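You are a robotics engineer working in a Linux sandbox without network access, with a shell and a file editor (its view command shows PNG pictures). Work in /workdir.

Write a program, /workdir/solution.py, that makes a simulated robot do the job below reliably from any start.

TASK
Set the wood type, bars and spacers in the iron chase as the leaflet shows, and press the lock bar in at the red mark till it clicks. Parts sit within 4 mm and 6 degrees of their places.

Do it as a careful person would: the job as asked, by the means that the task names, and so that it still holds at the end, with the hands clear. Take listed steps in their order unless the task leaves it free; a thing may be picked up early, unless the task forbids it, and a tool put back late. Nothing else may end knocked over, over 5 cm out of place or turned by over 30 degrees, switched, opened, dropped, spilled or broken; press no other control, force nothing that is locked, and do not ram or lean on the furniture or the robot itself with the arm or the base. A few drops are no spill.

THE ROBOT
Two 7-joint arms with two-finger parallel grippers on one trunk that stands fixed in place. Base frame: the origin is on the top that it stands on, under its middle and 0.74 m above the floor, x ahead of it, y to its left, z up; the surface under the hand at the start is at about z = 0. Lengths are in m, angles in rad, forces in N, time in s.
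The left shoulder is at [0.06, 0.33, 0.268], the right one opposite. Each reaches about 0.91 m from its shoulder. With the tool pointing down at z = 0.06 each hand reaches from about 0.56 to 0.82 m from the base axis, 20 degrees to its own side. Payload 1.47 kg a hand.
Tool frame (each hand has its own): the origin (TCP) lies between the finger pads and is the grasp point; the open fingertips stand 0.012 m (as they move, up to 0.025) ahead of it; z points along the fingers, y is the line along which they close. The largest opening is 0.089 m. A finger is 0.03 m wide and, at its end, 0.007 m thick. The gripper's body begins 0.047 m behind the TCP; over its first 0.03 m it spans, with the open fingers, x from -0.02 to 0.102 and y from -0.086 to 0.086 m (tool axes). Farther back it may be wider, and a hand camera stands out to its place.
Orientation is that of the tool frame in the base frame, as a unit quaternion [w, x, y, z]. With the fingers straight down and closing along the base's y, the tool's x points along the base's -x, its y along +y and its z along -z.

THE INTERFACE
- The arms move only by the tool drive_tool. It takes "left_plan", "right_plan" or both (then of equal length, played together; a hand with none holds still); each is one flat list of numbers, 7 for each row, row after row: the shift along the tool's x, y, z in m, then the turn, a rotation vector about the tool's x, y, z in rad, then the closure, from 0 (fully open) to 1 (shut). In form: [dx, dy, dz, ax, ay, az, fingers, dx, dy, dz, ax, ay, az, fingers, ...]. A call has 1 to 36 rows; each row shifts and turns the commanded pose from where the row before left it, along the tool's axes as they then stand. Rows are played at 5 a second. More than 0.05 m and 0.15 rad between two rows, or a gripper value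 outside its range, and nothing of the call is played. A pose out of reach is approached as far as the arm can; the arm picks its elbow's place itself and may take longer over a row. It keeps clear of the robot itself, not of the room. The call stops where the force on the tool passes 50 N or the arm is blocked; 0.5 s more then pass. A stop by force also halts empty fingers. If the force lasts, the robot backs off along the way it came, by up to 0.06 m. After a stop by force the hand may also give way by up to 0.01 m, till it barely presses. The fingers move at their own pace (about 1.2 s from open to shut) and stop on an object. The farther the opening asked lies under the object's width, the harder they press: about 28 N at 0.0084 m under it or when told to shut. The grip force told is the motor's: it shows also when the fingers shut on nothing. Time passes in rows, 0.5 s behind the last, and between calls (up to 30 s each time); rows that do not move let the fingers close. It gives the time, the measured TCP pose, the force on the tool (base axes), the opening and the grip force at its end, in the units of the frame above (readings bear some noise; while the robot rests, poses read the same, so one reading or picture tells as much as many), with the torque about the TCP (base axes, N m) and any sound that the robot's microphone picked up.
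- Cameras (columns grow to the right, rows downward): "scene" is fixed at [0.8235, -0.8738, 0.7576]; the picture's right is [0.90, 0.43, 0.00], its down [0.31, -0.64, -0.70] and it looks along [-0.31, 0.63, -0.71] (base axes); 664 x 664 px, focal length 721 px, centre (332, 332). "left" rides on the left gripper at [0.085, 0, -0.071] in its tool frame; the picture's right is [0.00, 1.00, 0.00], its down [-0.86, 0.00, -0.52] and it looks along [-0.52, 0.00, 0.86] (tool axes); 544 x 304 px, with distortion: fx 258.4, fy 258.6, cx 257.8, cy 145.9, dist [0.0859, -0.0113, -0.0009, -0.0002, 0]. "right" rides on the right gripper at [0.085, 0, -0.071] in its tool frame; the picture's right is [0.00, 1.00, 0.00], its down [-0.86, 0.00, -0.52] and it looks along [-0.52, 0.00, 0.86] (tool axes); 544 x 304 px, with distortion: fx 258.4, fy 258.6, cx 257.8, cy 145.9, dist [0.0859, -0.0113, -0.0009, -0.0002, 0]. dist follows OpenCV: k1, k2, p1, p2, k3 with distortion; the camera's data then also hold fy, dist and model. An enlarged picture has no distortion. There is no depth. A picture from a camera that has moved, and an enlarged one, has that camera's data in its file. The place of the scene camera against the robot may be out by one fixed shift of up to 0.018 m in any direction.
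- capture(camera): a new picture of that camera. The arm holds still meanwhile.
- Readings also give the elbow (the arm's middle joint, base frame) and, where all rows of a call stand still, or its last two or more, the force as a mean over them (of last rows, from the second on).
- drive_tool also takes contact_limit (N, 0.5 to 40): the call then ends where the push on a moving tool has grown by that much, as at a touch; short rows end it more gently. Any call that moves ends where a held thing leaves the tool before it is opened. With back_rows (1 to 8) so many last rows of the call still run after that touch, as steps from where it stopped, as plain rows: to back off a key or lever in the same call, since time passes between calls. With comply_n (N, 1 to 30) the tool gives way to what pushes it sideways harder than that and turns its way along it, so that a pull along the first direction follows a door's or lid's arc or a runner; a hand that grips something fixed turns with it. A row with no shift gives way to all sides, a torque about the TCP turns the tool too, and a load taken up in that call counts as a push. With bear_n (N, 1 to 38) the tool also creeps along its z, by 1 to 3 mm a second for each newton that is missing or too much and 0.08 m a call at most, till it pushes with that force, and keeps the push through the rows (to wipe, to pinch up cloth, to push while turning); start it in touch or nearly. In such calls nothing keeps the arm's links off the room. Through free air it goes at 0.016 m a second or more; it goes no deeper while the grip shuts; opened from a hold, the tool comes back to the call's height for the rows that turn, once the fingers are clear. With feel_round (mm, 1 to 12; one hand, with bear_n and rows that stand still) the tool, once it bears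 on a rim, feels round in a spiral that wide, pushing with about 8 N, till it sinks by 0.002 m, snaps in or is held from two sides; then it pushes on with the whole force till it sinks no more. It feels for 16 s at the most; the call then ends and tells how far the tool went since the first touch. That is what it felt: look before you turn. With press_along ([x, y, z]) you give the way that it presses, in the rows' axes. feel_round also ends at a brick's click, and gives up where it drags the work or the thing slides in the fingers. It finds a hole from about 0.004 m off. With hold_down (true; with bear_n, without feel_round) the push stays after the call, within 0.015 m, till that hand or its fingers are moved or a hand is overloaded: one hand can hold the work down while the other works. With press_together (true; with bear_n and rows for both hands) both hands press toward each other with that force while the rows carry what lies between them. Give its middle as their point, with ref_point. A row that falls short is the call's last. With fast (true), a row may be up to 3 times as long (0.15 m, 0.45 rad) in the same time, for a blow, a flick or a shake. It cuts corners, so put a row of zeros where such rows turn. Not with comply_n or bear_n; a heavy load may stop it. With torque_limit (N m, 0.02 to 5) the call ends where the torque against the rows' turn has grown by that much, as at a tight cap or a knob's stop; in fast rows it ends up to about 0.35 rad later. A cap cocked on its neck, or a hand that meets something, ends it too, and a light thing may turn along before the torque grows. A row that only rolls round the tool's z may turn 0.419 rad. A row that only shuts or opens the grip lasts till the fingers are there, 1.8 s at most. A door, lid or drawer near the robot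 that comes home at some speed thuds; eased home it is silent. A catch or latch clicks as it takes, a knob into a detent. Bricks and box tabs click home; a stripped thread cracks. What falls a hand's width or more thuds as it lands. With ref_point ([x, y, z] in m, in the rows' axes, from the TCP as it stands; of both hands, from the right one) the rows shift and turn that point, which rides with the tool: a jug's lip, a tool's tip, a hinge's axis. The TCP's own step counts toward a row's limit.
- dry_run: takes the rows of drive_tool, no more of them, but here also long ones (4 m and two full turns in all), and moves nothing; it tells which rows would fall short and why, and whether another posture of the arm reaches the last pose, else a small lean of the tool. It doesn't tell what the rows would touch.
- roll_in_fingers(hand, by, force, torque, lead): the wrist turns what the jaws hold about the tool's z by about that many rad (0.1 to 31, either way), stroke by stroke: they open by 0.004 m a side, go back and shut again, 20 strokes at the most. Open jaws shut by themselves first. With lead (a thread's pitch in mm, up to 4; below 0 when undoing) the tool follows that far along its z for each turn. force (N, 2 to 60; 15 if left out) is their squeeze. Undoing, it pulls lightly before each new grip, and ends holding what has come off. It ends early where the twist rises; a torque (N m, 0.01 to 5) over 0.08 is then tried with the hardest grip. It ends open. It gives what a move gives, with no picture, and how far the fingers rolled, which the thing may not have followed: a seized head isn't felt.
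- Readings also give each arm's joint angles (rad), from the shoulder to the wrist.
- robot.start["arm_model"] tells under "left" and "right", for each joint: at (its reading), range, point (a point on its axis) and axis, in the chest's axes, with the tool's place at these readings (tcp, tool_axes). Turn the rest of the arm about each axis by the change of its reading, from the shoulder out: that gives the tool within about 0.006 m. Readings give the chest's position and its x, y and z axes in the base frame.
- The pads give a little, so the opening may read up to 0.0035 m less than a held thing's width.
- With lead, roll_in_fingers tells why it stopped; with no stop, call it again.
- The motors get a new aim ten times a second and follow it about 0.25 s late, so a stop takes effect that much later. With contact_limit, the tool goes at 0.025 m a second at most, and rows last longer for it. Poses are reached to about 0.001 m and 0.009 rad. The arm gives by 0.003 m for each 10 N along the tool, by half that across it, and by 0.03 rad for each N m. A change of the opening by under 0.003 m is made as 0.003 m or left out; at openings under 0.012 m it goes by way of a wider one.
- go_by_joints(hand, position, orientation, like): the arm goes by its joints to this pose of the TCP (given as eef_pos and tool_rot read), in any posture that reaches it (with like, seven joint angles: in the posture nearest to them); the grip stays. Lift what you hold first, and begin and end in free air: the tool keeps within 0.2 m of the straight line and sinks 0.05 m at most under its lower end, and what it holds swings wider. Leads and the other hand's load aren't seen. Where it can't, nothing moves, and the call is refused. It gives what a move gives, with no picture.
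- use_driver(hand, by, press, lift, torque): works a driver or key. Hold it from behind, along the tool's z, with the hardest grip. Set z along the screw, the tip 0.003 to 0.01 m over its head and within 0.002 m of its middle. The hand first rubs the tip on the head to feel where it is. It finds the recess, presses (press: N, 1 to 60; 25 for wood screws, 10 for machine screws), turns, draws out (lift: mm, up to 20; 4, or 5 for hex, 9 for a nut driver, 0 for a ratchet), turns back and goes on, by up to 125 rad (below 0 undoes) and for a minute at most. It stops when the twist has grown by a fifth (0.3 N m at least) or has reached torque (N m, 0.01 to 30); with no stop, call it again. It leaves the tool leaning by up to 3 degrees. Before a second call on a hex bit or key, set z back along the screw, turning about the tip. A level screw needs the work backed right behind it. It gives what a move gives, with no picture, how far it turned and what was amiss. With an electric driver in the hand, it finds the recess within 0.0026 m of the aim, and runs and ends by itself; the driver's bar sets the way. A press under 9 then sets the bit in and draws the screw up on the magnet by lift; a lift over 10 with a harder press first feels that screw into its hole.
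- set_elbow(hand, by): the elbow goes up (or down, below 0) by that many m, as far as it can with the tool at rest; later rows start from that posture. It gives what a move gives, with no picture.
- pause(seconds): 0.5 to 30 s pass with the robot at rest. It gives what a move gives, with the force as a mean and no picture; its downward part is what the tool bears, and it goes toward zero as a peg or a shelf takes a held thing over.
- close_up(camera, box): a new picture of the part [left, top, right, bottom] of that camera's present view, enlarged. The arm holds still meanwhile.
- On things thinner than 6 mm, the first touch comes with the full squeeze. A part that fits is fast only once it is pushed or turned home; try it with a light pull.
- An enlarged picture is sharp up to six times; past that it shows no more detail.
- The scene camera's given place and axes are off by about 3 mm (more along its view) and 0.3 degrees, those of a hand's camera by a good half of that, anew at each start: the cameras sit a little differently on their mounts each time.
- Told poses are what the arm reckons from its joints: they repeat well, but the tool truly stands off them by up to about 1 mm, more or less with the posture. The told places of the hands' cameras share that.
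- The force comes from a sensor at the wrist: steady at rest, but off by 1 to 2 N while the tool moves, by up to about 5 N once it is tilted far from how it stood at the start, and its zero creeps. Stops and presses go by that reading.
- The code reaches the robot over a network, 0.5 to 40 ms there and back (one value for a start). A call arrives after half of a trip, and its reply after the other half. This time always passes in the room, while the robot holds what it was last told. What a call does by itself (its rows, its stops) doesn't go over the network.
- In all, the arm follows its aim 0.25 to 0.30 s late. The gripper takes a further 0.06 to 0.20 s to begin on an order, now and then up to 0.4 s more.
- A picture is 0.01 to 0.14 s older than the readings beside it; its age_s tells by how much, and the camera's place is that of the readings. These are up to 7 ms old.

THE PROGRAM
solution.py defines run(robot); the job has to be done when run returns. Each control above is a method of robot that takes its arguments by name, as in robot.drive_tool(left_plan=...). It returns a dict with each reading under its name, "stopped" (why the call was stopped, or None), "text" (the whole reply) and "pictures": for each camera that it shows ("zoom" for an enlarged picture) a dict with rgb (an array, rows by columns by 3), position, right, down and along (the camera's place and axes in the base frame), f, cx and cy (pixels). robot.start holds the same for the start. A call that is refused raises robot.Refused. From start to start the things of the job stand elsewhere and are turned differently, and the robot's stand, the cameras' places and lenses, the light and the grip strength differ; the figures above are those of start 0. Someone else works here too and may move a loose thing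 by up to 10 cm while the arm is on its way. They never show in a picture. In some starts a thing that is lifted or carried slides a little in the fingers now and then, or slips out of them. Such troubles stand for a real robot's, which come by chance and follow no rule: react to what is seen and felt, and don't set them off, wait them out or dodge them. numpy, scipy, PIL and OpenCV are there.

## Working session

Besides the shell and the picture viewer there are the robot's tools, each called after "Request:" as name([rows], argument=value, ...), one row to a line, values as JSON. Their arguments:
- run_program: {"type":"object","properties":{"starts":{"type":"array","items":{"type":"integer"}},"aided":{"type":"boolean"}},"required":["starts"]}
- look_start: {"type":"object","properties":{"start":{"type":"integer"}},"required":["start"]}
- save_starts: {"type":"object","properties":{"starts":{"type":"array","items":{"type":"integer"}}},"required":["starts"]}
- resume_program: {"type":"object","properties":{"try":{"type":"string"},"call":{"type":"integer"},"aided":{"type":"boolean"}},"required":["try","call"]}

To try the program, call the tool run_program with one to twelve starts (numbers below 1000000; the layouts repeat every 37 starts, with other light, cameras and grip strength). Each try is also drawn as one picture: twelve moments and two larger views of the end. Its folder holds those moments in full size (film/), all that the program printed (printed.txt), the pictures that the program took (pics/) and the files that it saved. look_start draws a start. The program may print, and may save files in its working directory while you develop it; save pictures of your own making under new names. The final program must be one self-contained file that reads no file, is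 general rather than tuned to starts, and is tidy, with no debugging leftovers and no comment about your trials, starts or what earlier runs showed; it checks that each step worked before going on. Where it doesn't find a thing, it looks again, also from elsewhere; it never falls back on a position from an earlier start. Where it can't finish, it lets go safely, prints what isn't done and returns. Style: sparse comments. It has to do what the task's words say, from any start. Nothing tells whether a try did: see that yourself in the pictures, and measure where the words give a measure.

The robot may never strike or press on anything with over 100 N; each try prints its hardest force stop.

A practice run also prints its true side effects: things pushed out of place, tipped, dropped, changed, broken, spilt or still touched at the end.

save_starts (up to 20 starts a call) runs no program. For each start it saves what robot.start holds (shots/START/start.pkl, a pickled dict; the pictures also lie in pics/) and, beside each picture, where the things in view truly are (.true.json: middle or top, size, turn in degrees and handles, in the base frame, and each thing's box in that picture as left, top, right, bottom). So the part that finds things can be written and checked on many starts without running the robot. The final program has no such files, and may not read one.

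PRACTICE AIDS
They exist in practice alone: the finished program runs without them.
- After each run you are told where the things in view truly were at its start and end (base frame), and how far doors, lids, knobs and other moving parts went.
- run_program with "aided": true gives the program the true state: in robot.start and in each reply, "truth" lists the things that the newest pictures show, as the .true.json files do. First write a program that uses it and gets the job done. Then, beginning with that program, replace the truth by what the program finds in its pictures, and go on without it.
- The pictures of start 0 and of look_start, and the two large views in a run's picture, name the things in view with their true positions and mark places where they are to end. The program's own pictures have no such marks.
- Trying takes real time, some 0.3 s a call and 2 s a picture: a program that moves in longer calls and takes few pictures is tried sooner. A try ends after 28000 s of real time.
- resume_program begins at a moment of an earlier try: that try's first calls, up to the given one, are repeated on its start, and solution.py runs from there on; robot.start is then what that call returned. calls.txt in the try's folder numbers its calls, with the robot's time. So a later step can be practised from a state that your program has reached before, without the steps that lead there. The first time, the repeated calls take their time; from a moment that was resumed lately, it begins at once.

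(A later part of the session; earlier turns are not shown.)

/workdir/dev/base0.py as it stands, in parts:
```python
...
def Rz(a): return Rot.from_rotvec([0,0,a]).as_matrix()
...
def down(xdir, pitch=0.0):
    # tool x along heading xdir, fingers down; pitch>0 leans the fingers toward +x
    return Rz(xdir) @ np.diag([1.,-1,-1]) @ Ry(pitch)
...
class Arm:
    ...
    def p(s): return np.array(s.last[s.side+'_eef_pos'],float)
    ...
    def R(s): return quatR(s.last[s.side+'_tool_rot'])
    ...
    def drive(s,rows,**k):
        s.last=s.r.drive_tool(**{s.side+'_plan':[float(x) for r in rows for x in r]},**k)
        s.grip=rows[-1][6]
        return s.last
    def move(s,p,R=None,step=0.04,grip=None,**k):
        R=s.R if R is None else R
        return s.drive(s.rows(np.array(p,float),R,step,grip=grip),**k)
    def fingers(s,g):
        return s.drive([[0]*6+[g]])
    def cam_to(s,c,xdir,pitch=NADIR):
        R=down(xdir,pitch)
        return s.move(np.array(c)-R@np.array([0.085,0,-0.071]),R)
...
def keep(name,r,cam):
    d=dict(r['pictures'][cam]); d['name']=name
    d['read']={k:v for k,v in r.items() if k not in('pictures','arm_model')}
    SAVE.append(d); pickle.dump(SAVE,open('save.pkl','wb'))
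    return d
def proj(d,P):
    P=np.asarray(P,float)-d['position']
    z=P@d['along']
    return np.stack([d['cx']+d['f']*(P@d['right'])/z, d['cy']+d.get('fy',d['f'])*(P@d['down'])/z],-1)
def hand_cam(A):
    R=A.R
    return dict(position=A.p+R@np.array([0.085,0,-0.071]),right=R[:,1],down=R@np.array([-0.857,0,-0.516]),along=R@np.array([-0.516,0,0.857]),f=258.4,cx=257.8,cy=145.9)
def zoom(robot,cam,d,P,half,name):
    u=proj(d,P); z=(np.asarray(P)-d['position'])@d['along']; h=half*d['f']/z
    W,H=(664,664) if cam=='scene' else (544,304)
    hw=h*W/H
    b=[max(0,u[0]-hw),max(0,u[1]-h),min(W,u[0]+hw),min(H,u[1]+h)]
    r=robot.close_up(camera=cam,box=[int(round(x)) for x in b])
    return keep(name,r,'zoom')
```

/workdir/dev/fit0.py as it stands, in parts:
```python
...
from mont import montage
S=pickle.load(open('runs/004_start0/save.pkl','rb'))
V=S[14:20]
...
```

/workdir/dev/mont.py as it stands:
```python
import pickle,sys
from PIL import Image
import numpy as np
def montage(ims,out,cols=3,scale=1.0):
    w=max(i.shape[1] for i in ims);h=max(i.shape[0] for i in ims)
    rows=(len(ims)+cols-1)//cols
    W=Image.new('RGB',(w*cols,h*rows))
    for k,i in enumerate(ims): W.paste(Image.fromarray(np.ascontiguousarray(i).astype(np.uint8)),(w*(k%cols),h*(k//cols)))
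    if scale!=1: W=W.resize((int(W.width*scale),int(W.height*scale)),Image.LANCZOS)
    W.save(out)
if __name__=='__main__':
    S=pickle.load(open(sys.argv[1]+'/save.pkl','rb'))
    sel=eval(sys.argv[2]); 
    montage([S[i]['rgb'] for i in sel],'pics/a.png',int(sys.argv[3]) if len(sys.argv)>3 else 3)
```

View /workdir/pics/a.png

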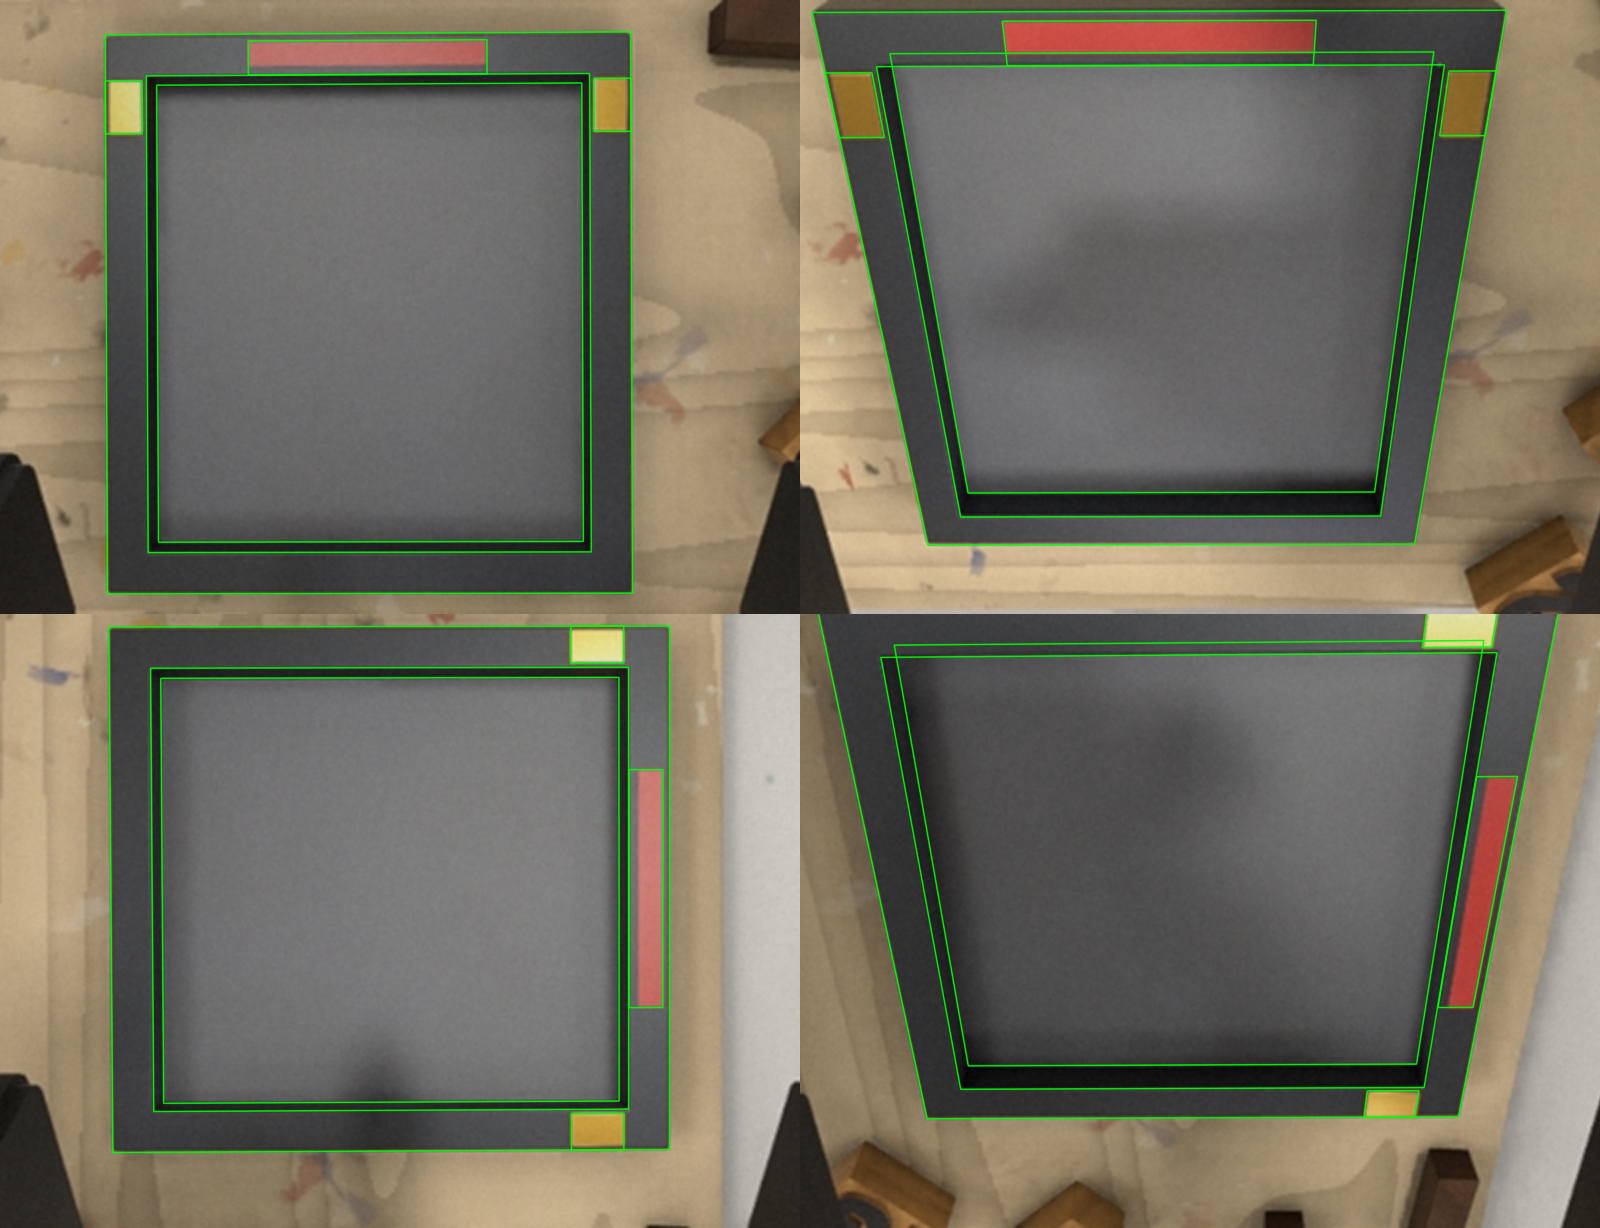

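```bash
cd /workdir; grep -o '{"name": "[a-z ]*chase[^}]*}' shots/1[06]/pics/*.true.json; grep -oh '"name": "[^"]*"' shots/*/pics/*.true.json | sort | uniq -c
cat > dev/e3.py <<'EOF'
def run(robot):
    L=Arm(robot,'left'); A=Arm(robot,'right')
    T=robot.start['truth']; sc=robot.start['pictures']['scene']
    A.last=L.move([0.30,0.25,0.42])
    C=np.array([0.518,-0.315,0.0]); RC=Rz(-np.pi/4)
    for u in (0.15,0.0,-0.15):
        A.cam_to(C+RC@[u,0.0,0.30],np.radians(-135),np.radians(-15)); print(A.p,A.q)
        keep('leaf',robot.capture(camera='right'),'right')
        if u>0:
            for b in ([150,0,400,140],[190,10,350,100]):
                keep('leafz',robot.close_up(camera='right',box=b),'zoom')
    A.move(C+[0,0,0.25],down(np.radians(-45)))
    A.fingers(0.9)
    for uv in ([0,0],[0.04,0.04],[0,0.089],[0.083,0],[-0.083,0],[0,-0.089],[0,-0.108],[0.105,0.0]):
        P=C+RC@[*uv,0]
        A.move(P+[0,0,0.065],down(np.radians(-45)))
        r=A.drive([[0,0,0.002,0,0,0,0.9]]*20,contact_limit=3)
        print(uv,A.p,A.w,A.F,r['stopped'][:20])
        A.move(A.p*[1,1,0]+[0,0,0.065])
    # lock bar and a letter from the side
    A.move(C+[0,0,0.2]); A.fingers(0)
    for t in T:
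        if t['name'] in('lock bar','poster letter t'):
            c=np.array(t['centre'])
            for h in (0,90,180):
                a=np.radians(t['yaw']+h-(90 if t['name']!='lock bar' else 0)-90*(t['name']!='lock bar'))
                a=(a+np.pi)%(2*np.pi)-np.pi
                if abs(a)>2.4: continue
                A.move(A.p*[1,1,0]+[0,0,0.2],down(a/2))
                A.cam_to(c+Rz(a)@[0.13,0,0.13],a,0); print(t['name'],A.p,A.q)
                zoom(robot,'right',hand_cam(A),c,0.05 if t['name']=='lock bar' else 0.03,t['name'])
    A.move(C+[0,0,0.25],down(np.radians(-45)))
    zoom(robot,'scene',sc,np.array([0.608,-0.553,0.02]),0.08,'lock')
    # finger, seen from the scene camera
    A.move([0.62,-0.62,0.25],down(np.radians(25))); A.fingers(0.5)
    zoom(robot,'scene',sc,A.p,0.05,'finger')
    A.move([0.5,-0.55,0.25],down(np.radians(110),np.radians(-45)));
    zoom(robot,'scene',sc,A.p,0.06,'finger')
    A.move([0.5,-0.55,0.25],down(np.radians(20))@Rot.from_rotvec([0.7,0,0]).as_matrix());
    zoom(robot,'scene',sc,A.p,0.06,'finger')
EOF
cat dev/base0.py dev/e3.py > solution.py
```

```text
shots/10/pics/000_left.true.json:{"name": "iron chase", "centre": [0.484, -0.35, 0.019], "size": [0.178, 0.19, 0.019], "yaw": -45.0, "tilt": 0, "foot_top_z": [0.009, 0.028], "box": [-21, 26, 168, 191]}
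shots/10/pics/000_right.true.json:{"name": "iron chase", "centre": [0.484, -0.35, 0.019], "size": [0.178, 0.19, 0.019], "yaw": -45.0, "tilt": 0, "foot_top_z": [0.009, 0.028], "box": [250, 2, 457, 199]}
shots/10/pics/000_scene.true.json:{"name": "iron chase", "centre": [0.484, -0.35, 0.019], "size": [0.178, 0.19, 0.019], "yaw": -45.0, "tilt": 0, "foot_top_z": [0.009, 0.028], "box": [262, 301, 440, 431]}
shots/16/pics/000_left.true.json:{"name": "iron chase", "centre": [0.484, -0.35, 0.019], "size": [0.178, 0.19, 0.019], "yaw": -45.0, "tilt": 0, "foot_top_z": [0.009, 0.028], "box": [-46, -26, 125, 181]}
shots/16/pics/000_right.true.json:{"name": "iron chase", "centre": [0.484, -0.35, 0.019], "size": [0.178, 0.19, 0.019], "yaw": -45.0, "tilt": 0, "foot_top_z": [0.009, 0.028], "box": [247, 20, 415, 180]}
shots/16/pics/000_scene.true.json:{"name": "iron chase", "centre": [0.484, -0.35, 0.019], "size": [0.178, 0.19, 0.019], "yaw": -45.0, "tilt": 0, "foot_top_z": [0.009, 0.028], "box": [256, 259, 426, 406]}
    120 "name": "blank spacer"
    180 "name": "furniture bar"
      6 "name": "iron chase"
     60 "name": "lock bar"
     60 "name": "poster letter d"
     54 "name": "poster letter e"
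     60 "name": "poster letter i"
     60 "name": "poster letter n"
    120 "name": "poster letter o"
     60 "name": "poster letter p"
     60 "name": "poster letter s"
     60 "name": "poster letter t"
     60 "name": "poster letter u"
```

Request:
run_program(starts=[0], aided=true)

```text
start 0: the program ran to its end; ended at 106 s after 64 calls; force stops 0; side effects: none; picture: runs/005_start0/film.png
truly, at the start (base frame, m): furniture bar middle [0.331, -0.178, 0.018], turned -45.0 degrees; blank spacer middle [0.696, -0.371, 0.018], turned -145.0 degrees; poster letter o middle [0.811, -0.46, 0.021], turned -123.0 degrees; poster letter p middle [0.442, -0.162, 0.021], turned 179.0 degrees; poster letter e middle [0.375, -0.059, 0.021], turned -102.0 degrees; poster letter n middle [0.769, -0.525, 0.021], turned -48.0 degrees; blank spacer middle [0.703, -0.454, 0.018], turned -39.0 degrees; furniture bar middle [0.656, -0.503, 0.018], turned -45.0 degrees; poster letter s middle [0.506, -0.129, 0.021], turned 88.0 degrees; poster letter t middle [0.645, -0.423, 0.021], turned 84.0 degrees; poster letter u middle [0.435, -0.077, 0.021], turned -41.0 degrees; poster letter d middle [0.757, -0.4, 0.021], turned -42.0 degrees; poster letter i middle [0.298, -0.034, 0.021], turned 137.0 degrees; poster letter o middle [0.368, -0.139, 0.021], turned -168.0 degrees; furniture bar middle [0.315, -0.244, 0.018], turned 131.0 degrees; lock bar middle [0.608, -0.553, 0.02], turned -62.0 degrees
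truly, at the end (base frame, m): furniture bar middle [0.331, -0.178, 0.018], turned -45.0 degrees; blank spacer middle [0.696, -0.371, 0.018], turned -145.0 degrees; poster letter o middle [0.811, -0.46, 0.021], turned -123.0 degrees; poster letter p middle [0.442, -0.162, 0.021], turned 179.0 degrees; poster letter e middle [0.375, -0.059, 0.021], turned -102.0 degrees; poster letter n middle [0.769, -0.525, 0.021], turned -48.0 degrees; blank spacer middle [0.703, -0.454, 0.018], turned -39.0 degrees; furniture bar middle [0.656, -0.503, 0.018], turned -45.0 degrees; poster letter s middle [0.506, -0.129, 0.021], turned 88.0 degrees; poster letter t middle [0.645, -0.423, 0.021], turned 84.0 degrees; poster letter u middle [0.435, -0.077, 0.021], turned -41.0 degrees; poster letter d middle [0.757, -0.4, 0.021], turned -42.0 degrees; poster letter i middle [0.298, -0.034, 0.021], turned 137.0 degrees; poster letter o middle [0.368, -0.139, 0.021], turned -168.0 degrees; furniture bar middle [0.315, -0.244, 0.018], turned 131.0 degrees; lock bar middle [0.608, -0.553, 0.02], turned -62.0 degrees
[ 0.6945 -0.3513  0.2548] [-0.679  0.539  0.777  1.456 -0.202  1.103  2.419]
[ 0.5899 -0.243   0.2524] [-0.78   0.098  0.915  1.967  0.103  0.909  2.426]
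[ 0.4832 -0.1379  0.2521] [-0.66  -0.363  0.956  2.239  0.518  0.935  2.384]
[0, 0] [ 0.5177 -0.3139  0.0387] 0.0092 [0.2 0.1 0.7] stopped in row 16 (r
[0.04, 0.04] [ 0.5743 -0.3153  0.0388] 0.0092 [ 0.2 -0.2  0.5] stopped in row 16 (r
[0, 0.089] [ 0.5811 -0.252   0.0515] 0.0096 [-0.1  0.   0.7] stopped in row 9 (ri
[0.083, 0] [ 0.5777 -0.3726  0.0516] 0.0096 [-0.2 -0.2  0.7] stopped in row 9 (ri
[-0.083, 0] [ 0.4598 -0.2555  0.0517] 0.0092 [0.1 0.  0.6] stopped in row 9 (ri
[0, -0.089] [ 0.4548 -0.3782  0.0516] 0.0092 [0.3 0.3 0.5] stopped in row 9 (ri
[0, -0.108] [ 0.4418 -0.3914  0.0436] 0.0092 [-0.1  0.   0.4] stopped in row 12 (r
[0.105, 0.0] [ 0.5923 -0.3895  0.0335] 0.0096 [ 0.1 -0.1  0.6] stopped in row 17 (r
poster letter t [ 0.64   -0.4674  0.0803] [-0.436  0.604  0.246  1.658 -0.176  0.906  1.553]
poster letter t [ 0.6896 -0.4278  0.081 ] [-0.494  0.78   0.471  1.426 -0.382  1.025  0.161]
poster letter t [ 0.6486 -0.378   0.0809] [-0.71   0.738  0.791  1.665 -0.611  1.002 -1.176]
lock bar [ 0.6298 -0.5926  0.0794] [-0.648  0.714  0.283  1.487 -0.222  0.976  0.777]
lock bar [ 0.6471 -0.5319  0.0793] [-0.759  0.757  0.571  1.51  -0.456  1.014 -0.56 ]
lock bar [ 0.5869 -0.5125  0.0797] [-1.101  0.695  0.906  1.819 -0.661  0.965 -1.967]
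```

```bash
cd /workdir; python3 dev/mont.py runs/005_start0 "range(11)" 3; cp pics/a.png pics/b.png; python3 - <<'EOF'
import sys; sys.path.insert(0,'dev')
from mont import *
S=pickle.load(open('runs/005_start0/save.pkl','rb'))
montage([d['rgb'] for d in S[11:15]],'pics/a.png',4,0.6)
EOF
```

```text
(no output)
```

View /workdir/pics/b.png

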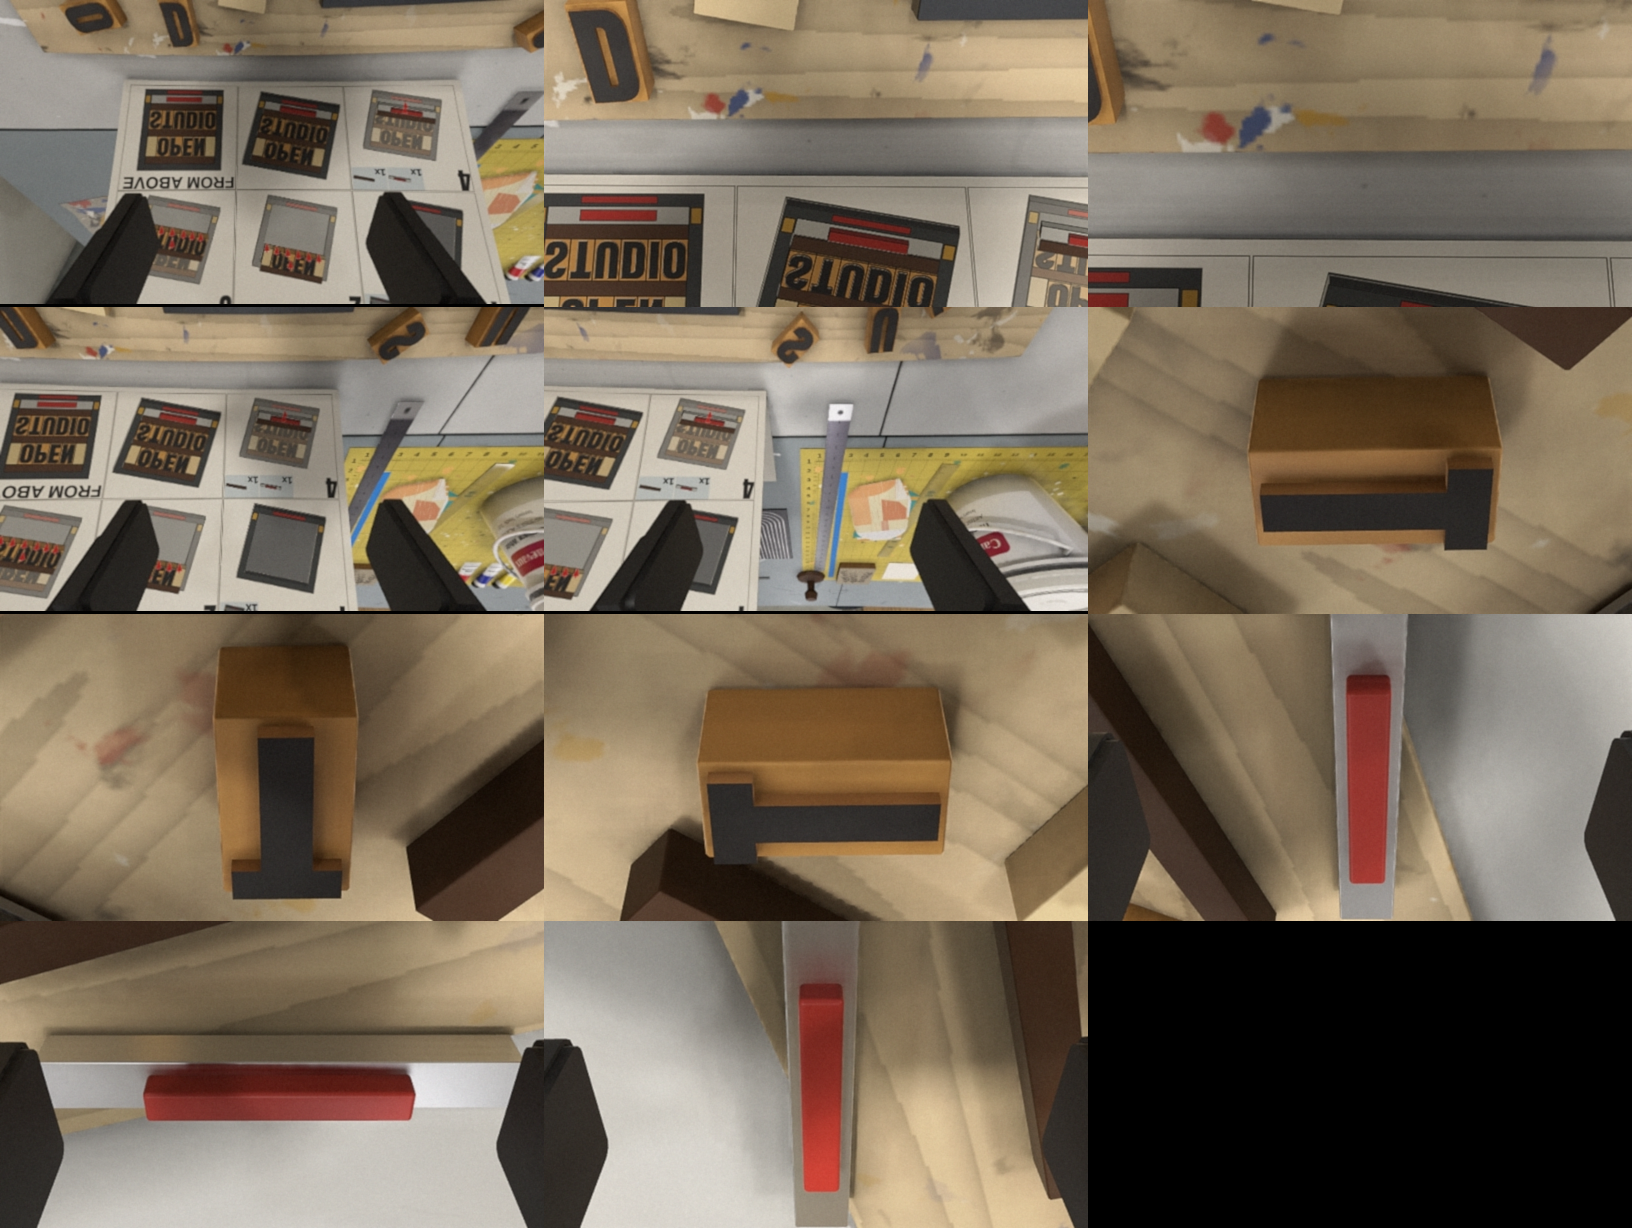

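View /workdir/pics/a.png

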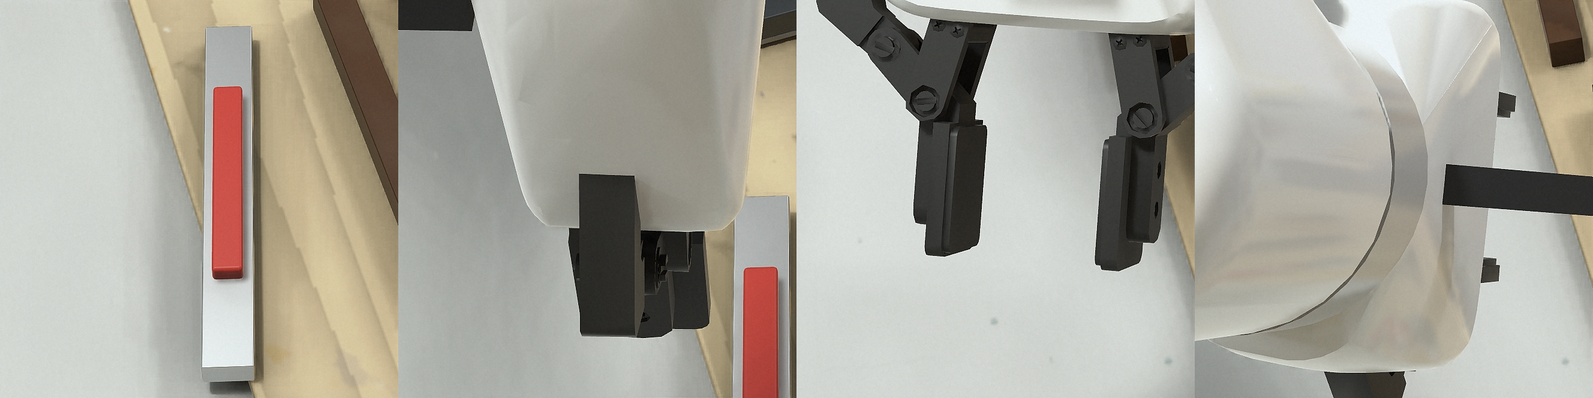

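```bash
cd /workdir; cat > dev/rect1.py <<'EOF'
import sys; sys.path.insert(0,'dev')
from base0 import *
from mont import montage
import json
from scipy.ndimage import map_coordinates, gaussian_filter
S=pickle.load(open('runs/004_start0/save.pkl','rb'))
T=[t for t in json.load(open('shots/0/pics/000_scene.true.json'))['things'] if not(t['name']=='furniture bar' and t['centre'][0]<0.6)]
def rectify(d,c,yaw,z,hx,hy,res=0.0001):
    X,Y=np.meshgrid(np.arange(-hx,hx,res)+res/2,-(np.arange(-hy,hy,res)+res/2))
    P=np.stack([X,Y,0*X+z],-1)@Rz(yaw).T+[c[0],c[1],0]
    uv=proj(d,P).astype(np.float32)-0.5
    return cv2.remap(d['rgb'],uv[...,0],uv[...,1],cv2.INTER_CUBIC)
def edges(prof,res=0.1):
    g=np.linalg.norm(np.gradient(gaussian_filter(prof.astype(float),(2,0)),axis=0),axis=1)
    j=[i for i in range(1,len(g)-1) if g[i]>g[i-1] and g[i]>=g[i+1] and g[i]>1.0]
    return [(round((i+.5-len(g)/2)*res,1),round(g[i],1)) for i in j]
if __name__=='__main__':
  for d,t in zip(S,T):
    z=t['foot_top_z'][1]-(0.003 if 'letter' in t['name'] else 0)
    im=rectify(d,t['centre'],np.radians(t['yaw']),z,t['size'][0]/2+0.006,t['size'][1]/2+0.006)
    h,w=im.shape[:2]
    print(t['name'],t['size'],d['f']); print('  x',[tuple(map(float,e)) for e in edges(im[h//2-15:h//2+15].mean(0))]); print('  y',[tuple(map(float,e)) for e in edges(im[:,w//2-15:w//2+15].mean(1))])
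EOF
python3 dev/rect1.py
```

```text
blank spacer [0.021, 0.045, 0.017] 1047.0
  x [(-14.2, 3.4), (-12.4, 3.9), (-7.6, 25.4), (6.8, 1.6), (7.2, 1.9), (8.0, 1.9), (13.7, 12.5), (14.8, 1.4)]
  y [(-23.4, 1.0), (-22.2, 1.9), (-21.7, 2.2), (-20.5, 19.5), (25.4, 14.3), (28.1, 1.2)]
poster letter o [0.027, 0.045, 0.023] 1056.0
  x [(-17.4, 4.7), (-11.6, 10.7), (-10.2, 9.1), (-9.3, 9.6), (0.4, 11.7), (3.8, 6.8), (5.0, 5.7), (14.6, 15.2), (16.1, 7.1)]
  y [(-24.0, 29.7), (-16.0, 1.7), (10.2, 1.8), (18.4, 10.1), (19.8, 8.1), (21.2, 4.0), (22.1, 10.2), (24.2, 1.6)]
poster letter p [0.027, 0.045, 0.023] 1047.1
  x [(-13.9, 1.3), (-11.5, 5.3), (-10.7, 6.1), (-9.1, 2.4), (-7.9, 8.1), (15.4, 15.3), (16.6, 3.0), (17.2, 4.5)]
  y [(-23.0, 3.8), (-22.2, 1.7), (-21.2, 17.2), (4.7, 11.3), (5.8, 7.0), (7.7, 1.8), (23.6, 8.4), (25.4, 1.3)]
poster letter e [0.023, 0.045, 0.023] 1039.6
  x [(-17.2, 1.0), (-12.2, 1.4), (-11.4, 6.9), (-10.9, 5.1), (-9.8, 2.3), (-8.3, 11.0), (11.1, 11.8), (12.5, 4.6), (13.2, 9.7), (16.7, 1.5)]
  y [(-21.4, 1.4), (-20.0, 4.9), (-19.4, 2.0), (-18.2, 15.8), (-10.0, 5.5), (-8.6, 2.4), (-7.8, 1.8), (-5.9, 1.0), (-5.0, 1.0), (-4.0, 1.3), (-1.5, 6.3), (6.9, 5.9), (7.9, 1.4), (8.8, 1.6), (13.9, 1.5), (14.7, 1.3), (15.5, 1.7), (16.6, 5.8), (25.1, 10.9), (26.4, 6.2), (26.9, 4.0)]
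poster letter n [0.027, 0.045, 0.023] 1066.3
  x [(-11.4, 9.9), (-10.4, 4.9), (-9.2, 8.5), (-8.3, 1.6), (-7.2, 10.4), (2.4, 3.9), (3.0, 3.8), (16.9, 27.0)]
  y [(-25.8, 5.8), (-21.0, 8.5), (-19.9, 4.3), (-19.1, 15.9), (23.9, 18.6), (25.2, 7.4)]
blank spacer [0.021, 0.045, 0.017] 1039.6
  x [(-14.1, 1.2), (-13.4, 12.5), (7.8, 20.9), (9.2, 7.8)]
  y [(-24.2, 5.6), (-22.4, 1.4), (-20.2, 19.9), (13.1, 2.1), (13.9, 1.7), (25.7, 15.7), (26.5, 2.9)]
furniture bar [0.148, 0.016, 0.017] 438.7
  x [(-79.6, 1.4), (-78.5, 17.7), (-77.2, 1.5), (73.2, 1.5), (74.2, 13.6)]
  y [(-9.0, 8.7), (-7.0, 2.2), (-5.4, 2.0), (-4.5, 4.3), (10.4, 1.7), (11.4, 10.9)]
poster letter s [0.027, 0.045, 0.023] 1039.6
  x [(-14.4, 7.7), (-12.9, 3.1), (-11.6, 10.8), (1.1, 2.9), (2.2, 3.3), (3.9, 2.1), (4.5, 1.5), (6.2, 1.5), (7.2, 1.2), (10.0, 1.1), (11.0, 1.4), (13.5, 8.5), (19.2, 1.6)]
  y [(-26.8, 4.5), (-25.1, 16.9), (-17.2, 4.4), (-16.2, 1.5), (-11.5, 2.0), (-10.5, 2.5), (0.2, 1.6), (1.7, 3.0), (3.1, 2.0), (4.5, 1.2), (5.2, 1.2), (7.2, 1.3), (8.8, 1.8), (10.2, 7.8), (17.9, 19.9), (19.9, 7.6), (20.9, 5.0), (23.1, 1.3), (28.1, 2.5)]
poster letter t [0.025, 0.045, 0.023] 1047.0
  x [(-16.2, 3.0), (-12.9, 10.0), (-7.7, 2.6), (-5.5, 14.4), (4.5, 10.9), (6.0, 1.9), (7.1, 1.8), (12.3, 15.7), (15.8, 5.4), (17.1, 1.7), (17.6, 1.7)]
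  y [(-26.8, 4.0), (-25.1, 19.9), (18.1, 15.1), (19.9, 12.6), (20.6, 1.9), (22.5, 5.2)]
poster letter u [0.027, 0.045, 0.023] 1047.1
  x [(-19.1, 4.1), (-16.4, 14.4), (-14.6, 14.4), (-5.0, 13.1), (-2.2, 1.9), (-0.8, 8.9), (-0.2, 8.7), (9.3, 15.2), (10.2, 2.6), (11.2, 6.6), (12.9, 1.1)]
  y [(-27.0, 3.2), (-24.0, 1.5), (-23.2, 1.7), (-21.2, 13.2), (-20.2, 6.0), (-19.2, 10.0), (-5.2, 1.2), (-4.0, 1.0), (13.2, 1.1), (14.6, 1.6), (23.7, 15.4), (24.7, 1.4), (25.4, 4.8), (26.6, 2.7), (27.2, 2.2)]
poster letter d [0.027, 0.045, 0.023] 1060.6
  x [(-12.1, 12.0), (-11.1, 3.9), (-9.9, 11.1), (-8.1, 7.1), (1.9, 17.0), (3.1, 1.5), (4.2, 13.6), (6.2, 4.4), (16.2, 27.0)]
  y [(-28.0, 5.2), (-22.4, 13.1), (-21.2, 8.9), (-20.1, 7.4), (22.2, 13.8), (23.9, 6.1), (24.2, 3.8)]
poster letter i [0.014, 0.045, 0.023] 1039.6
  x [(-10.0, 4.0), (-7.9, 2.4), (-6.8, 1.9), (-5.1, 4.0), (-3.9, 2.3), (-2.5, 15.6), (7.1, 10.0), (8.0, 6.1), (9.7, 12.0), (10.4, 1.3), (12.6, 1.6)]
  y [(-24.9, 7.0), (-23.4, 15.8), (19.8, 14.4), (21.7, 8.4), (22.4, 2.2), (23.2, 2.9), (24.5, 1.6), (25.2, 1.1)]
poster letter o [0.027, 0.045, 0.023] 1047.0
  x [(-18.4, 1.5), (-16.4, 1.2), (-15.7, 1.2), (-14.0, 1.5), (-12.2, 3.3), (-10.7, 14.1), (-9.5, 3.0), (-8.6, 16.8), (1.1, 14.5), (2.6, 1.6), (5.8, 13.1), (15.5, 13.6), (17.2, 5.3)]
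  y [(-27.6, 2.8), (-25.7, 2.0), (-24.7, 1.9), (-23.6, 1.1), (-22.2, 4.2), (-21.2, 1.7), (-20.2, 17.1), (22.4, 11.2), (23.2, 7.8), (24.4, 11.7), (26.2, 1.1)]
lock bar [0.148, 0.02, 0.022] 438.7
  x [(-79.4, 1.6), (-75.5, 2.3), (-74.7, 10.6), (-42.6, 22.5), (-41.5, 3.7), (38.4, 6.0), (39.4, 23.7), (71.5, 12.5), (73.7, 1.3)]
  y [(-15.2, 2.9), (-8.8, 7.1), (-6.2, 23.9), (-4.2, 3.3), (-2.6, 20.7), (-1.5, 7.8), (7.8, 1.2), (8.6, 5.0), (9.6, 21.3), (13.1, 18.4), (14.4, 1.4)]
```

```bash
cd /workdir; cat > dev/e4.py <<'EOF'
def tip(w): return 0.012+np.sqrt(0.055**2-(w/2-0.0089)**2)-0.04204
def run(robot):
    L=Arm(robot,'left'); A=Arm(robot,'right')
    T={t['name']:t for t in robot.start['truth']}; sc=robot.start['pictures']['scene']
    A.last=L.move([0.33,0.36,0.42])
    C=np.array([0.518,-0.315,0.0]); RC=Rz(-np.pi/4)
    A.cam_to(C+RC@[0.15,0.0,0.30],np.radians(-135),np.radians(-15))
    for b in ([100,82,266,176],[130,84,232,132],[130,126,232,176]):
        keep('leafz',robot.close_up(camera='right',box=b),'zoom')
    A.move(C+[0,0,0.25],down(np.radians(-45))); A.move(C+[0,0,0.08],down(np.radians(-45)))
    print('small moves')
    for d in (0,0,0.0003,0.0003,0.0003,-0.0003,-0.0003,0.001,-0.001,0.005,-0.005,0.02,-0.02):
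        p0=A.p; R0=A.R; A.drive([[d,0,0,0,0,0,0]]); print(d,R0.T@(A.p-p0)*1000,Rot.from_matrix(R0.T@A.R).as_rotvec()*1000, A.last['right_eef_pos'])
    tgt=C+[0.01,0.01,0.07]
    for i in range(5):
        A.move(tgt,down(np.radians(-45))); print('fix',(A.p-tgt)*1000,Rot.from_matrix(down(np.radians(-45)).T@A.R).as_rotvec()*1000)
    def touch(P,h,label,g=1.0):
        A.move(A.p*[1,1,0]+[0,0,0.075]); A.move([P[0],P[1],0.075],down(h)); A.fingers(g); A.move([P[0],P[1],0.061],down(h))
        r=A.drive([[0,0,0.001,0,0,0,g]]*30,contact_limit=2.5)
        print(label,(A.p[:2]-P[:2])*1000,'tip z',round((A.p[2]-tip(A.w))*1000,2),A.F,A.w)
    t=T['poster letter p']; R=Rz(np.radians(t['yaw'])); c=np.array(t['centre'])
    touch(c,np.radians(t['yaw']-180),'p centre')
    touch(c+R@[-0.018,-0.016,0],np.radians(t['yaw']-180),'p shoulder')
    touch(c+R@[0.018,-0.016,0],np.radians(t['yaw']-180),'p stem')
    t=T['lock bar']; R=Rz(np.radians(t['yaw'])); c=np.array(t['centre'])
    touch(c,np.radians(t['yaw']),'lock rib')
    touch(c+R@[-0.062,0,0],np.radians(t['yaw']),'lock body')
    # finger size, against the chase's walls
    for ax,sg in ((1,1),(1,-1),(0,1),(0,-1)):
      for h in (0.002,0.010):
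        A.move(A.p*[1,1,0]+[0,0,0.075]); e=np.zeros(3); e[ax]=sg
        P=C+RC@(e*[0.052,0.062,0]); A.move(P+[0,0,0.075],down(np.radians(-45))); A.move(P+[0,0,0.014+h+tip(0)],down(np.radians(-45)))
        s=A.R.T@RC@e*0.0006
        r=A.drive([[*s,0,0,0,1]]*36,contact_limit=2.5)
        print('wall',ax,sg,h,RC.T@(A.p-C)*1000,A.F,r['stopped'][:20] if r['stopped'] else None)
        A.move(A.p-RC@e*0.003)
    A.move(A.p*[1,1,0]+[0,0,0.075]); P=C+RC@[0,0.068,0]; A.move(P+[0,0,0.075]); A.move(P+[0,0,0.02+tip(0)])
    for i in range(8):
        r=A.drive([[*(A.R.T@RC@[0,0.0008,0]),0,0,0,1]]*2); print('push',RC.T@(A.p-C)*1000,A.F)
    A.move(A.p-RC@[0,0.01,0]); A.move(A.p+[0,0,0.05])
EOF
cat dev/base0.py dev/e4.py > solution.py
```

```text
(no output)
```

Request:
run_program(starts=[0], aided=true)

```text
start 0: the program ran to its end; ended at 128 s after 103 calls; force stops 0; side effects: none; picture: runs/006_start0/film.png
truly, at the start (base frame, m): furniture bar middle [0.331, -0.178, 0.018], turned -45.0 degrees; blank spacer middle [0.696, -0.371, 0.018], turned -145.0 degrees; poster letter o middle [0.811, -0.46, 0.021], turned -123.0 degrees; poster letter p middle [0.442, -0.162, 0.021], turned 179.0 degrees; poster letter e middle [0.375, -0.059, 0.021], turned -102.0 degrees; poster letter n middle [0.769, -0.525, 0.021], turned -48.0 degrees; blank spacer middle [0.703, -0.454, 0.018], turned -39.0 degrees; furniture bar middle [0.656, -0.503, 0.018], turned -45.0 degrees; poster letter s middle [0.506, -0.129, 0.021], turned 88.0 degrees; poster letter t middle [0.645, -0.423, 0.021], turned 84.0 degrees; poster letter u middle [0.435, -0.077, 0.021], turned -41.0 degrees; poster letter d middle [0.757, -0.4, 0.021], turned -42.0 degrees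; poster letter i middle [0.298, -0.034, 0.021], turned 137.0 degrees; poster letter o middle [0.368, -0.139, 0.021], turned -168.0 degrees; furniture bar middle [0.315, -0.244, 0.018], turned 131.0 degrees; lock bar middle [0.608, -0.553, 0.02], turned -62.0 degrees
truly, at the end (base frame, m): furniture bar middle [0.331, -0.178, 0.018], turned -45.0 degrees; blank spacer middle [0.696, -0.371, 0.018], turned -145.0 degrees; poster letter o middle [0.811, -0.46, 0.021], turned -123.0 degrees; poster letter p middle [0.442, -0.162, 0.021], turned 179.0 degrees; poster letter e middle [0.375, -0.059, 0.021], turned -101.0 degrees; poster letter n middle [0.769, -0.525, 0.021], turned -48.0 degrees; blank spacer middle [0.703, -0.454, 0.018], turned -39.0 degrees; furniture bar middle [0.656, -0.503, 0.018], turned -45.0 degrees; poster letter s middle [0.506, -0.129, 0.021], turned 88.0 degrees; poster letter t middle [0.645, -0.423, 0.021], turned 85.0 degrees; poster letter u middle [0.435, -0.077, 0.021], turned -41.0 degrees; poster letter d middle [0.757, -0.399, 0.021], turned -42.0 degrees; poster letter i middle [0.298, -0.034, 0.021], turned 137.0 degrees; poster letter o middle [0.368, -0.139, 0.021], turned -168.0 degrees; furniture bar middle [0.315, -0.244, 0.018], turned 131.0 degrees; lock bar middle [0.608, -0.553, 0.02], turned -62.0 degrees
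small moves
0 [ 0.212   0.0724 -0.3997] [0. 0. 0.] [0.5166, -0.3148, 0.0798]
0 [0. 0. 0.] [0. 0. 0.] [0.5166, -0.3148, 0.0798]
0.0003 [0.0707 0.0707 0.0003] [0. 0. 0.] [0.5166, -0.3149, 0.0798]
0.0003 [0.7781 0.4946 0.002 ] [0. 0. 0.] [0.5168, -0.3158, 0.0798]
0.0003 [-0.0707 -0.0707 -0.0003] [0. 0. 0.] [0.5168, -0.3157, 0.0798]
-0.0003 [0. 0. 0.] [0. 0. 0.] [0.5168, -0.3157, 0.0798]
-0.0003 [0. 0. 0.] [0. 0. 0.] [0.5168, -0.3157, 0.0798]
0.001 [0. 0. 0.] [0. 0. 0.] [0.5168, -0.3157, 0.0798]
-0.001 [0. 0. 0.] [0. 0. 0.] [0.5168, -0.3157, 0.0798]
0.005 [ 4.7373 -0.6383 -0.1043] [0. 0. 0.] [0.5206, -0.3186, 0.0799]
-0.005 [-4.7374  0.2131  0.3024] [0. 0. 0.] [0.5171, -0.3154, 0.0796]
0.02 [19.3746 -0.2933  0.1926] [-0.7633 -1.8504  1.8424] [0.531, -0.3289, 0.0794]
-0.02 [-19.3726   1.1781  -0.2521] [-0.3118  4.4529  2.6262] [0.5165, -0.316, 0.0797]
fix [ 0.5  0.  -0.4] [-1.2132 -8.1532 -3.9666]
fix [-0.1  0.7  0.2] [-4.4605 -0.317   4.9532]
fix [-0.7  0.1  0.8] [ 2.6121  1.082  -3.9666]
fix [ 0.6 -0.4 -0.2] [0.7653 1.8476 4.9532]
fix [ 0.   0.7 -0.5] [ 0.7658  1.8487 -3.2045]
p centre [ 0.  -0.1] tip z 32.26 [ 0.6 -0.1  0.5] 0.0
p shoulder [ 0.4235 -0.5834] tip z 32.26 [0.4 0.1 1. ] 0.0
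p stem [0.118  0.3883] tip z 32.36 [0.2 0.2 0.3] 0.0
lock rib [1.1 1.1] tip z 30.46 [0.1 0.  0.7] 0.0
lock body [ 0.7072 -0.0428] tip z 21.56 [0.1 0.1 0.1] 0.0
wall 1 1 0.002 [-0.7778 68.2358 40.2   ] [ 0.  -0.5  0.1] stopped in row 12 (r
wall 1 1 0.01 [ 0.5657 74.9533 47.9   ] [-0.3 -0.7  0.1] stopped in row 26 (r
wall 1 -1 0.002 [ -0.0707 -66.1145  39.9   ] [0.8 0.5 0.4] stopped in row 8 (ri
wall 1 -1 0.01 [  0.0707 -73.1856  48.9   ] [0.8 0.3 0.3] stopped in row 22 (r
wall 0 1 0.002 [60.5991  0.0707 40.9   ] [-0.2  0.7  0. ] stopped in row 18 (r
wall 0 1 0.01 [60.6698  0.1414 48.1   ] [0.2 0.6 0.4] stopped in row 17 (r
wall 0 -1 0.002 [-58.2656  -0.2828  40.9   ] [ 0.6 -0.5  0.2] stopped in row 15 (r
wall 0 -1 0.01 [-58.4777  -0.6364  48.3   ] [ 0.7 -0.2  0. ] stopped in row 16 (r
push [ 0.495  68.2358 45.1   ] [0.3 0.  0. ]
push [ 0.0707 70.7814 45.1   ] [ 0.3 -0.1  0.1]
push [-0.2121 72.1956 44.9   ] [0.2 0.1 0. ]
push [-0.2121 73.8927 44.9   ] [ 0.5 -0.1  0.1]
push [ 0.0707 74.7412 44.9   ] [0.2 0.1 0. ]
push [ 0.2828 75.0947 44.8   ] [-1.8 -2.2  1.1]
push [ 0.5657 75.0947 44.6   ] [-6.4 -3.7  3.5]
push [ 0.5657 75.2362 44.6   ] [-8.1 -5.6  4.5]
```

```bash
cd /workdir; R=$(ls -d runs/* | tail -1); echo $R; cat $R/printed.txt | cut -c1-170; python3 - <<EOF
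import sys; sys.path.insert(0,'dev')
from mont import *
S=pickle.load(open('$R/save.pkl','rb'))
montage([d['rgb'][::-1,::-1] for d in (S[0],S[2],S[1])],'pics/a.png',1,1.5)
EOF
```

```text
runs/006_start0
small moves
0 [ 0.212   0.0724 -0.3997] [0. 0. 0.] [0.5166, -0.3148, 0.0798]
0 [0. 0. 0.] [0. 0. 0.] [0.5166, -0.3148, 0.0798]
0.0003 [0.0707 0.0707 0.0003] [0. 0. 0.] [0.5166, -0.3149, 0.0798]
0.0003 [0.7781 0.4946 0.002 ] [0. 0. 0.] [0.5168, -0.3158, 0.0798]
0.0003 [-0.0707 -0.0707 -0.0003] [0. 0. 0.] [0.5168, -0.3157, 0.0798]
-0.0003 [0. 0. 0.] [0. 0. 0.] [0.5168, -0.3157, 0.0798]
-0.0003 [0. 0. 0.] [0. 0. 0.] [0.5168, -0.3157, 0.0798]
0.001 [0. 0. 0.] [0. 0. 0.] [0.5168, -0.3157, 0.0798]
-0.001 [0. 0. 0.] [0. 0. 0.] [0.5168, -0.3157, 0.0798]
0.005 [ 4.7373 -0.6383 -0.1043] [0. 0. 0.] [0.5206, -0.3186, 0.0799]
-0.005 [-4.7374  0.2131  0.3024] [0. 0. 0.] [0.5171, -0.3154, 0.0796]
0.02 [19.3746 -0.2933  0.1926] [-0.7633 -1.8504  1.8424] [0.531, -0.3289, 0.0794]
-0.02 [-19.3726   1.1781  -0.2521] [-0.3118  4.4529  2.6262] [0.5165, -0.316, 0.0797]
fix [ 0.5  0.  -0.4] [-1.2132 -8.1532 -3.9666]
fix [-0.1  0.7  0.2] [-4.4605 -0.317   4.9532]
fix [-0.7  0.1  0.8] [ 2.6121  1.082  -3.9666]
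fix [ 0.6 -0.4 -0.2] [0.7653 1.8476 4.9532]
fix [ 0.   0.7 -0.5] [ 0.7658  1.8487 -3.2045]
p centre [ 0.  -0.1] tip z 32.26 [ 0.6 -0.1  0.5] 0.0
p shoulder [ 0.4235 -0.5834] tip z 32.26 [0.4 0.1 1. ] 0.0
p stem [0.118  0.3883] tip z 32.36 [0.2 0.2 0.3] 0.0
lock rib [1.1 1.1] tip z 30.46 [0.1 0.  0.7] 0.0
lock body [ 0.7072 -0.0428] tip z 21.56 [0.1 0.1 0.1] 0.0
wall 1 1 0.002 [-0.7778 68.2358 40.2   ] [ 0.  -0.5  0.1] stopped in row 12 (r
wall 1 1 0.01 [ 0.5657 74.9533 47.9   ] [-0.3 -0.7  0.1] stopped in row 26 (r
wall 1 -1 0.002 [ -0.0707 -66.1145  39.9   ] [0.8 0.5 0.4] stopped in row 8 (ri
wall 1 -1 0.01 [  0.0707 -73.1856  48.9   ] [0.8 0.3 0.3] stopped in row 22 (r
wall 0 1 0.002 [60.5991  0.0707 40.9   ] [-0.2  0.7  0. ] stopped in row 18 (r
wall 0 1 0.01 [60.6698  0.1414 48.1   ] [0.2 0.6 0.4] stopped in row 17 (r
wall 0 -1 0.002 [-58.2656  -0.2828  40.9   ] [ 0.6 -0.5  0.2] stopped in row 15 (r
wall 0 -1 0.01 [-58.4777  -0.6364  48.3   ] [ 0.7 -0.2  0. ] stopped in row 16 (r
push [ 0.495  68.2358 45.1   ] [0.3 0.  0. ]
push [ 0.0707 70.7814 45.1   ] [ 0.3 -0.1  0.1]
push [-0.2121 72.1956 44.9   ] [0.2 0.1 0. ]
push [-0.2121 73.8927 44.9   ] [ 0.5 -0.1  0.1]
push [ 0.0707 74.7412 44.9   ] [0.2 0.1 0. ]
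push [ 0.2828 75.0947 44.8   ] [-1.8 -2.2  1.1]
push [ 0.5657 75.0947 44.6   ] [-6.4 -3.7  3.5]
push [ 0.5657 75.2362 44.6   ] [-8.1 -5.6  4.5]
```

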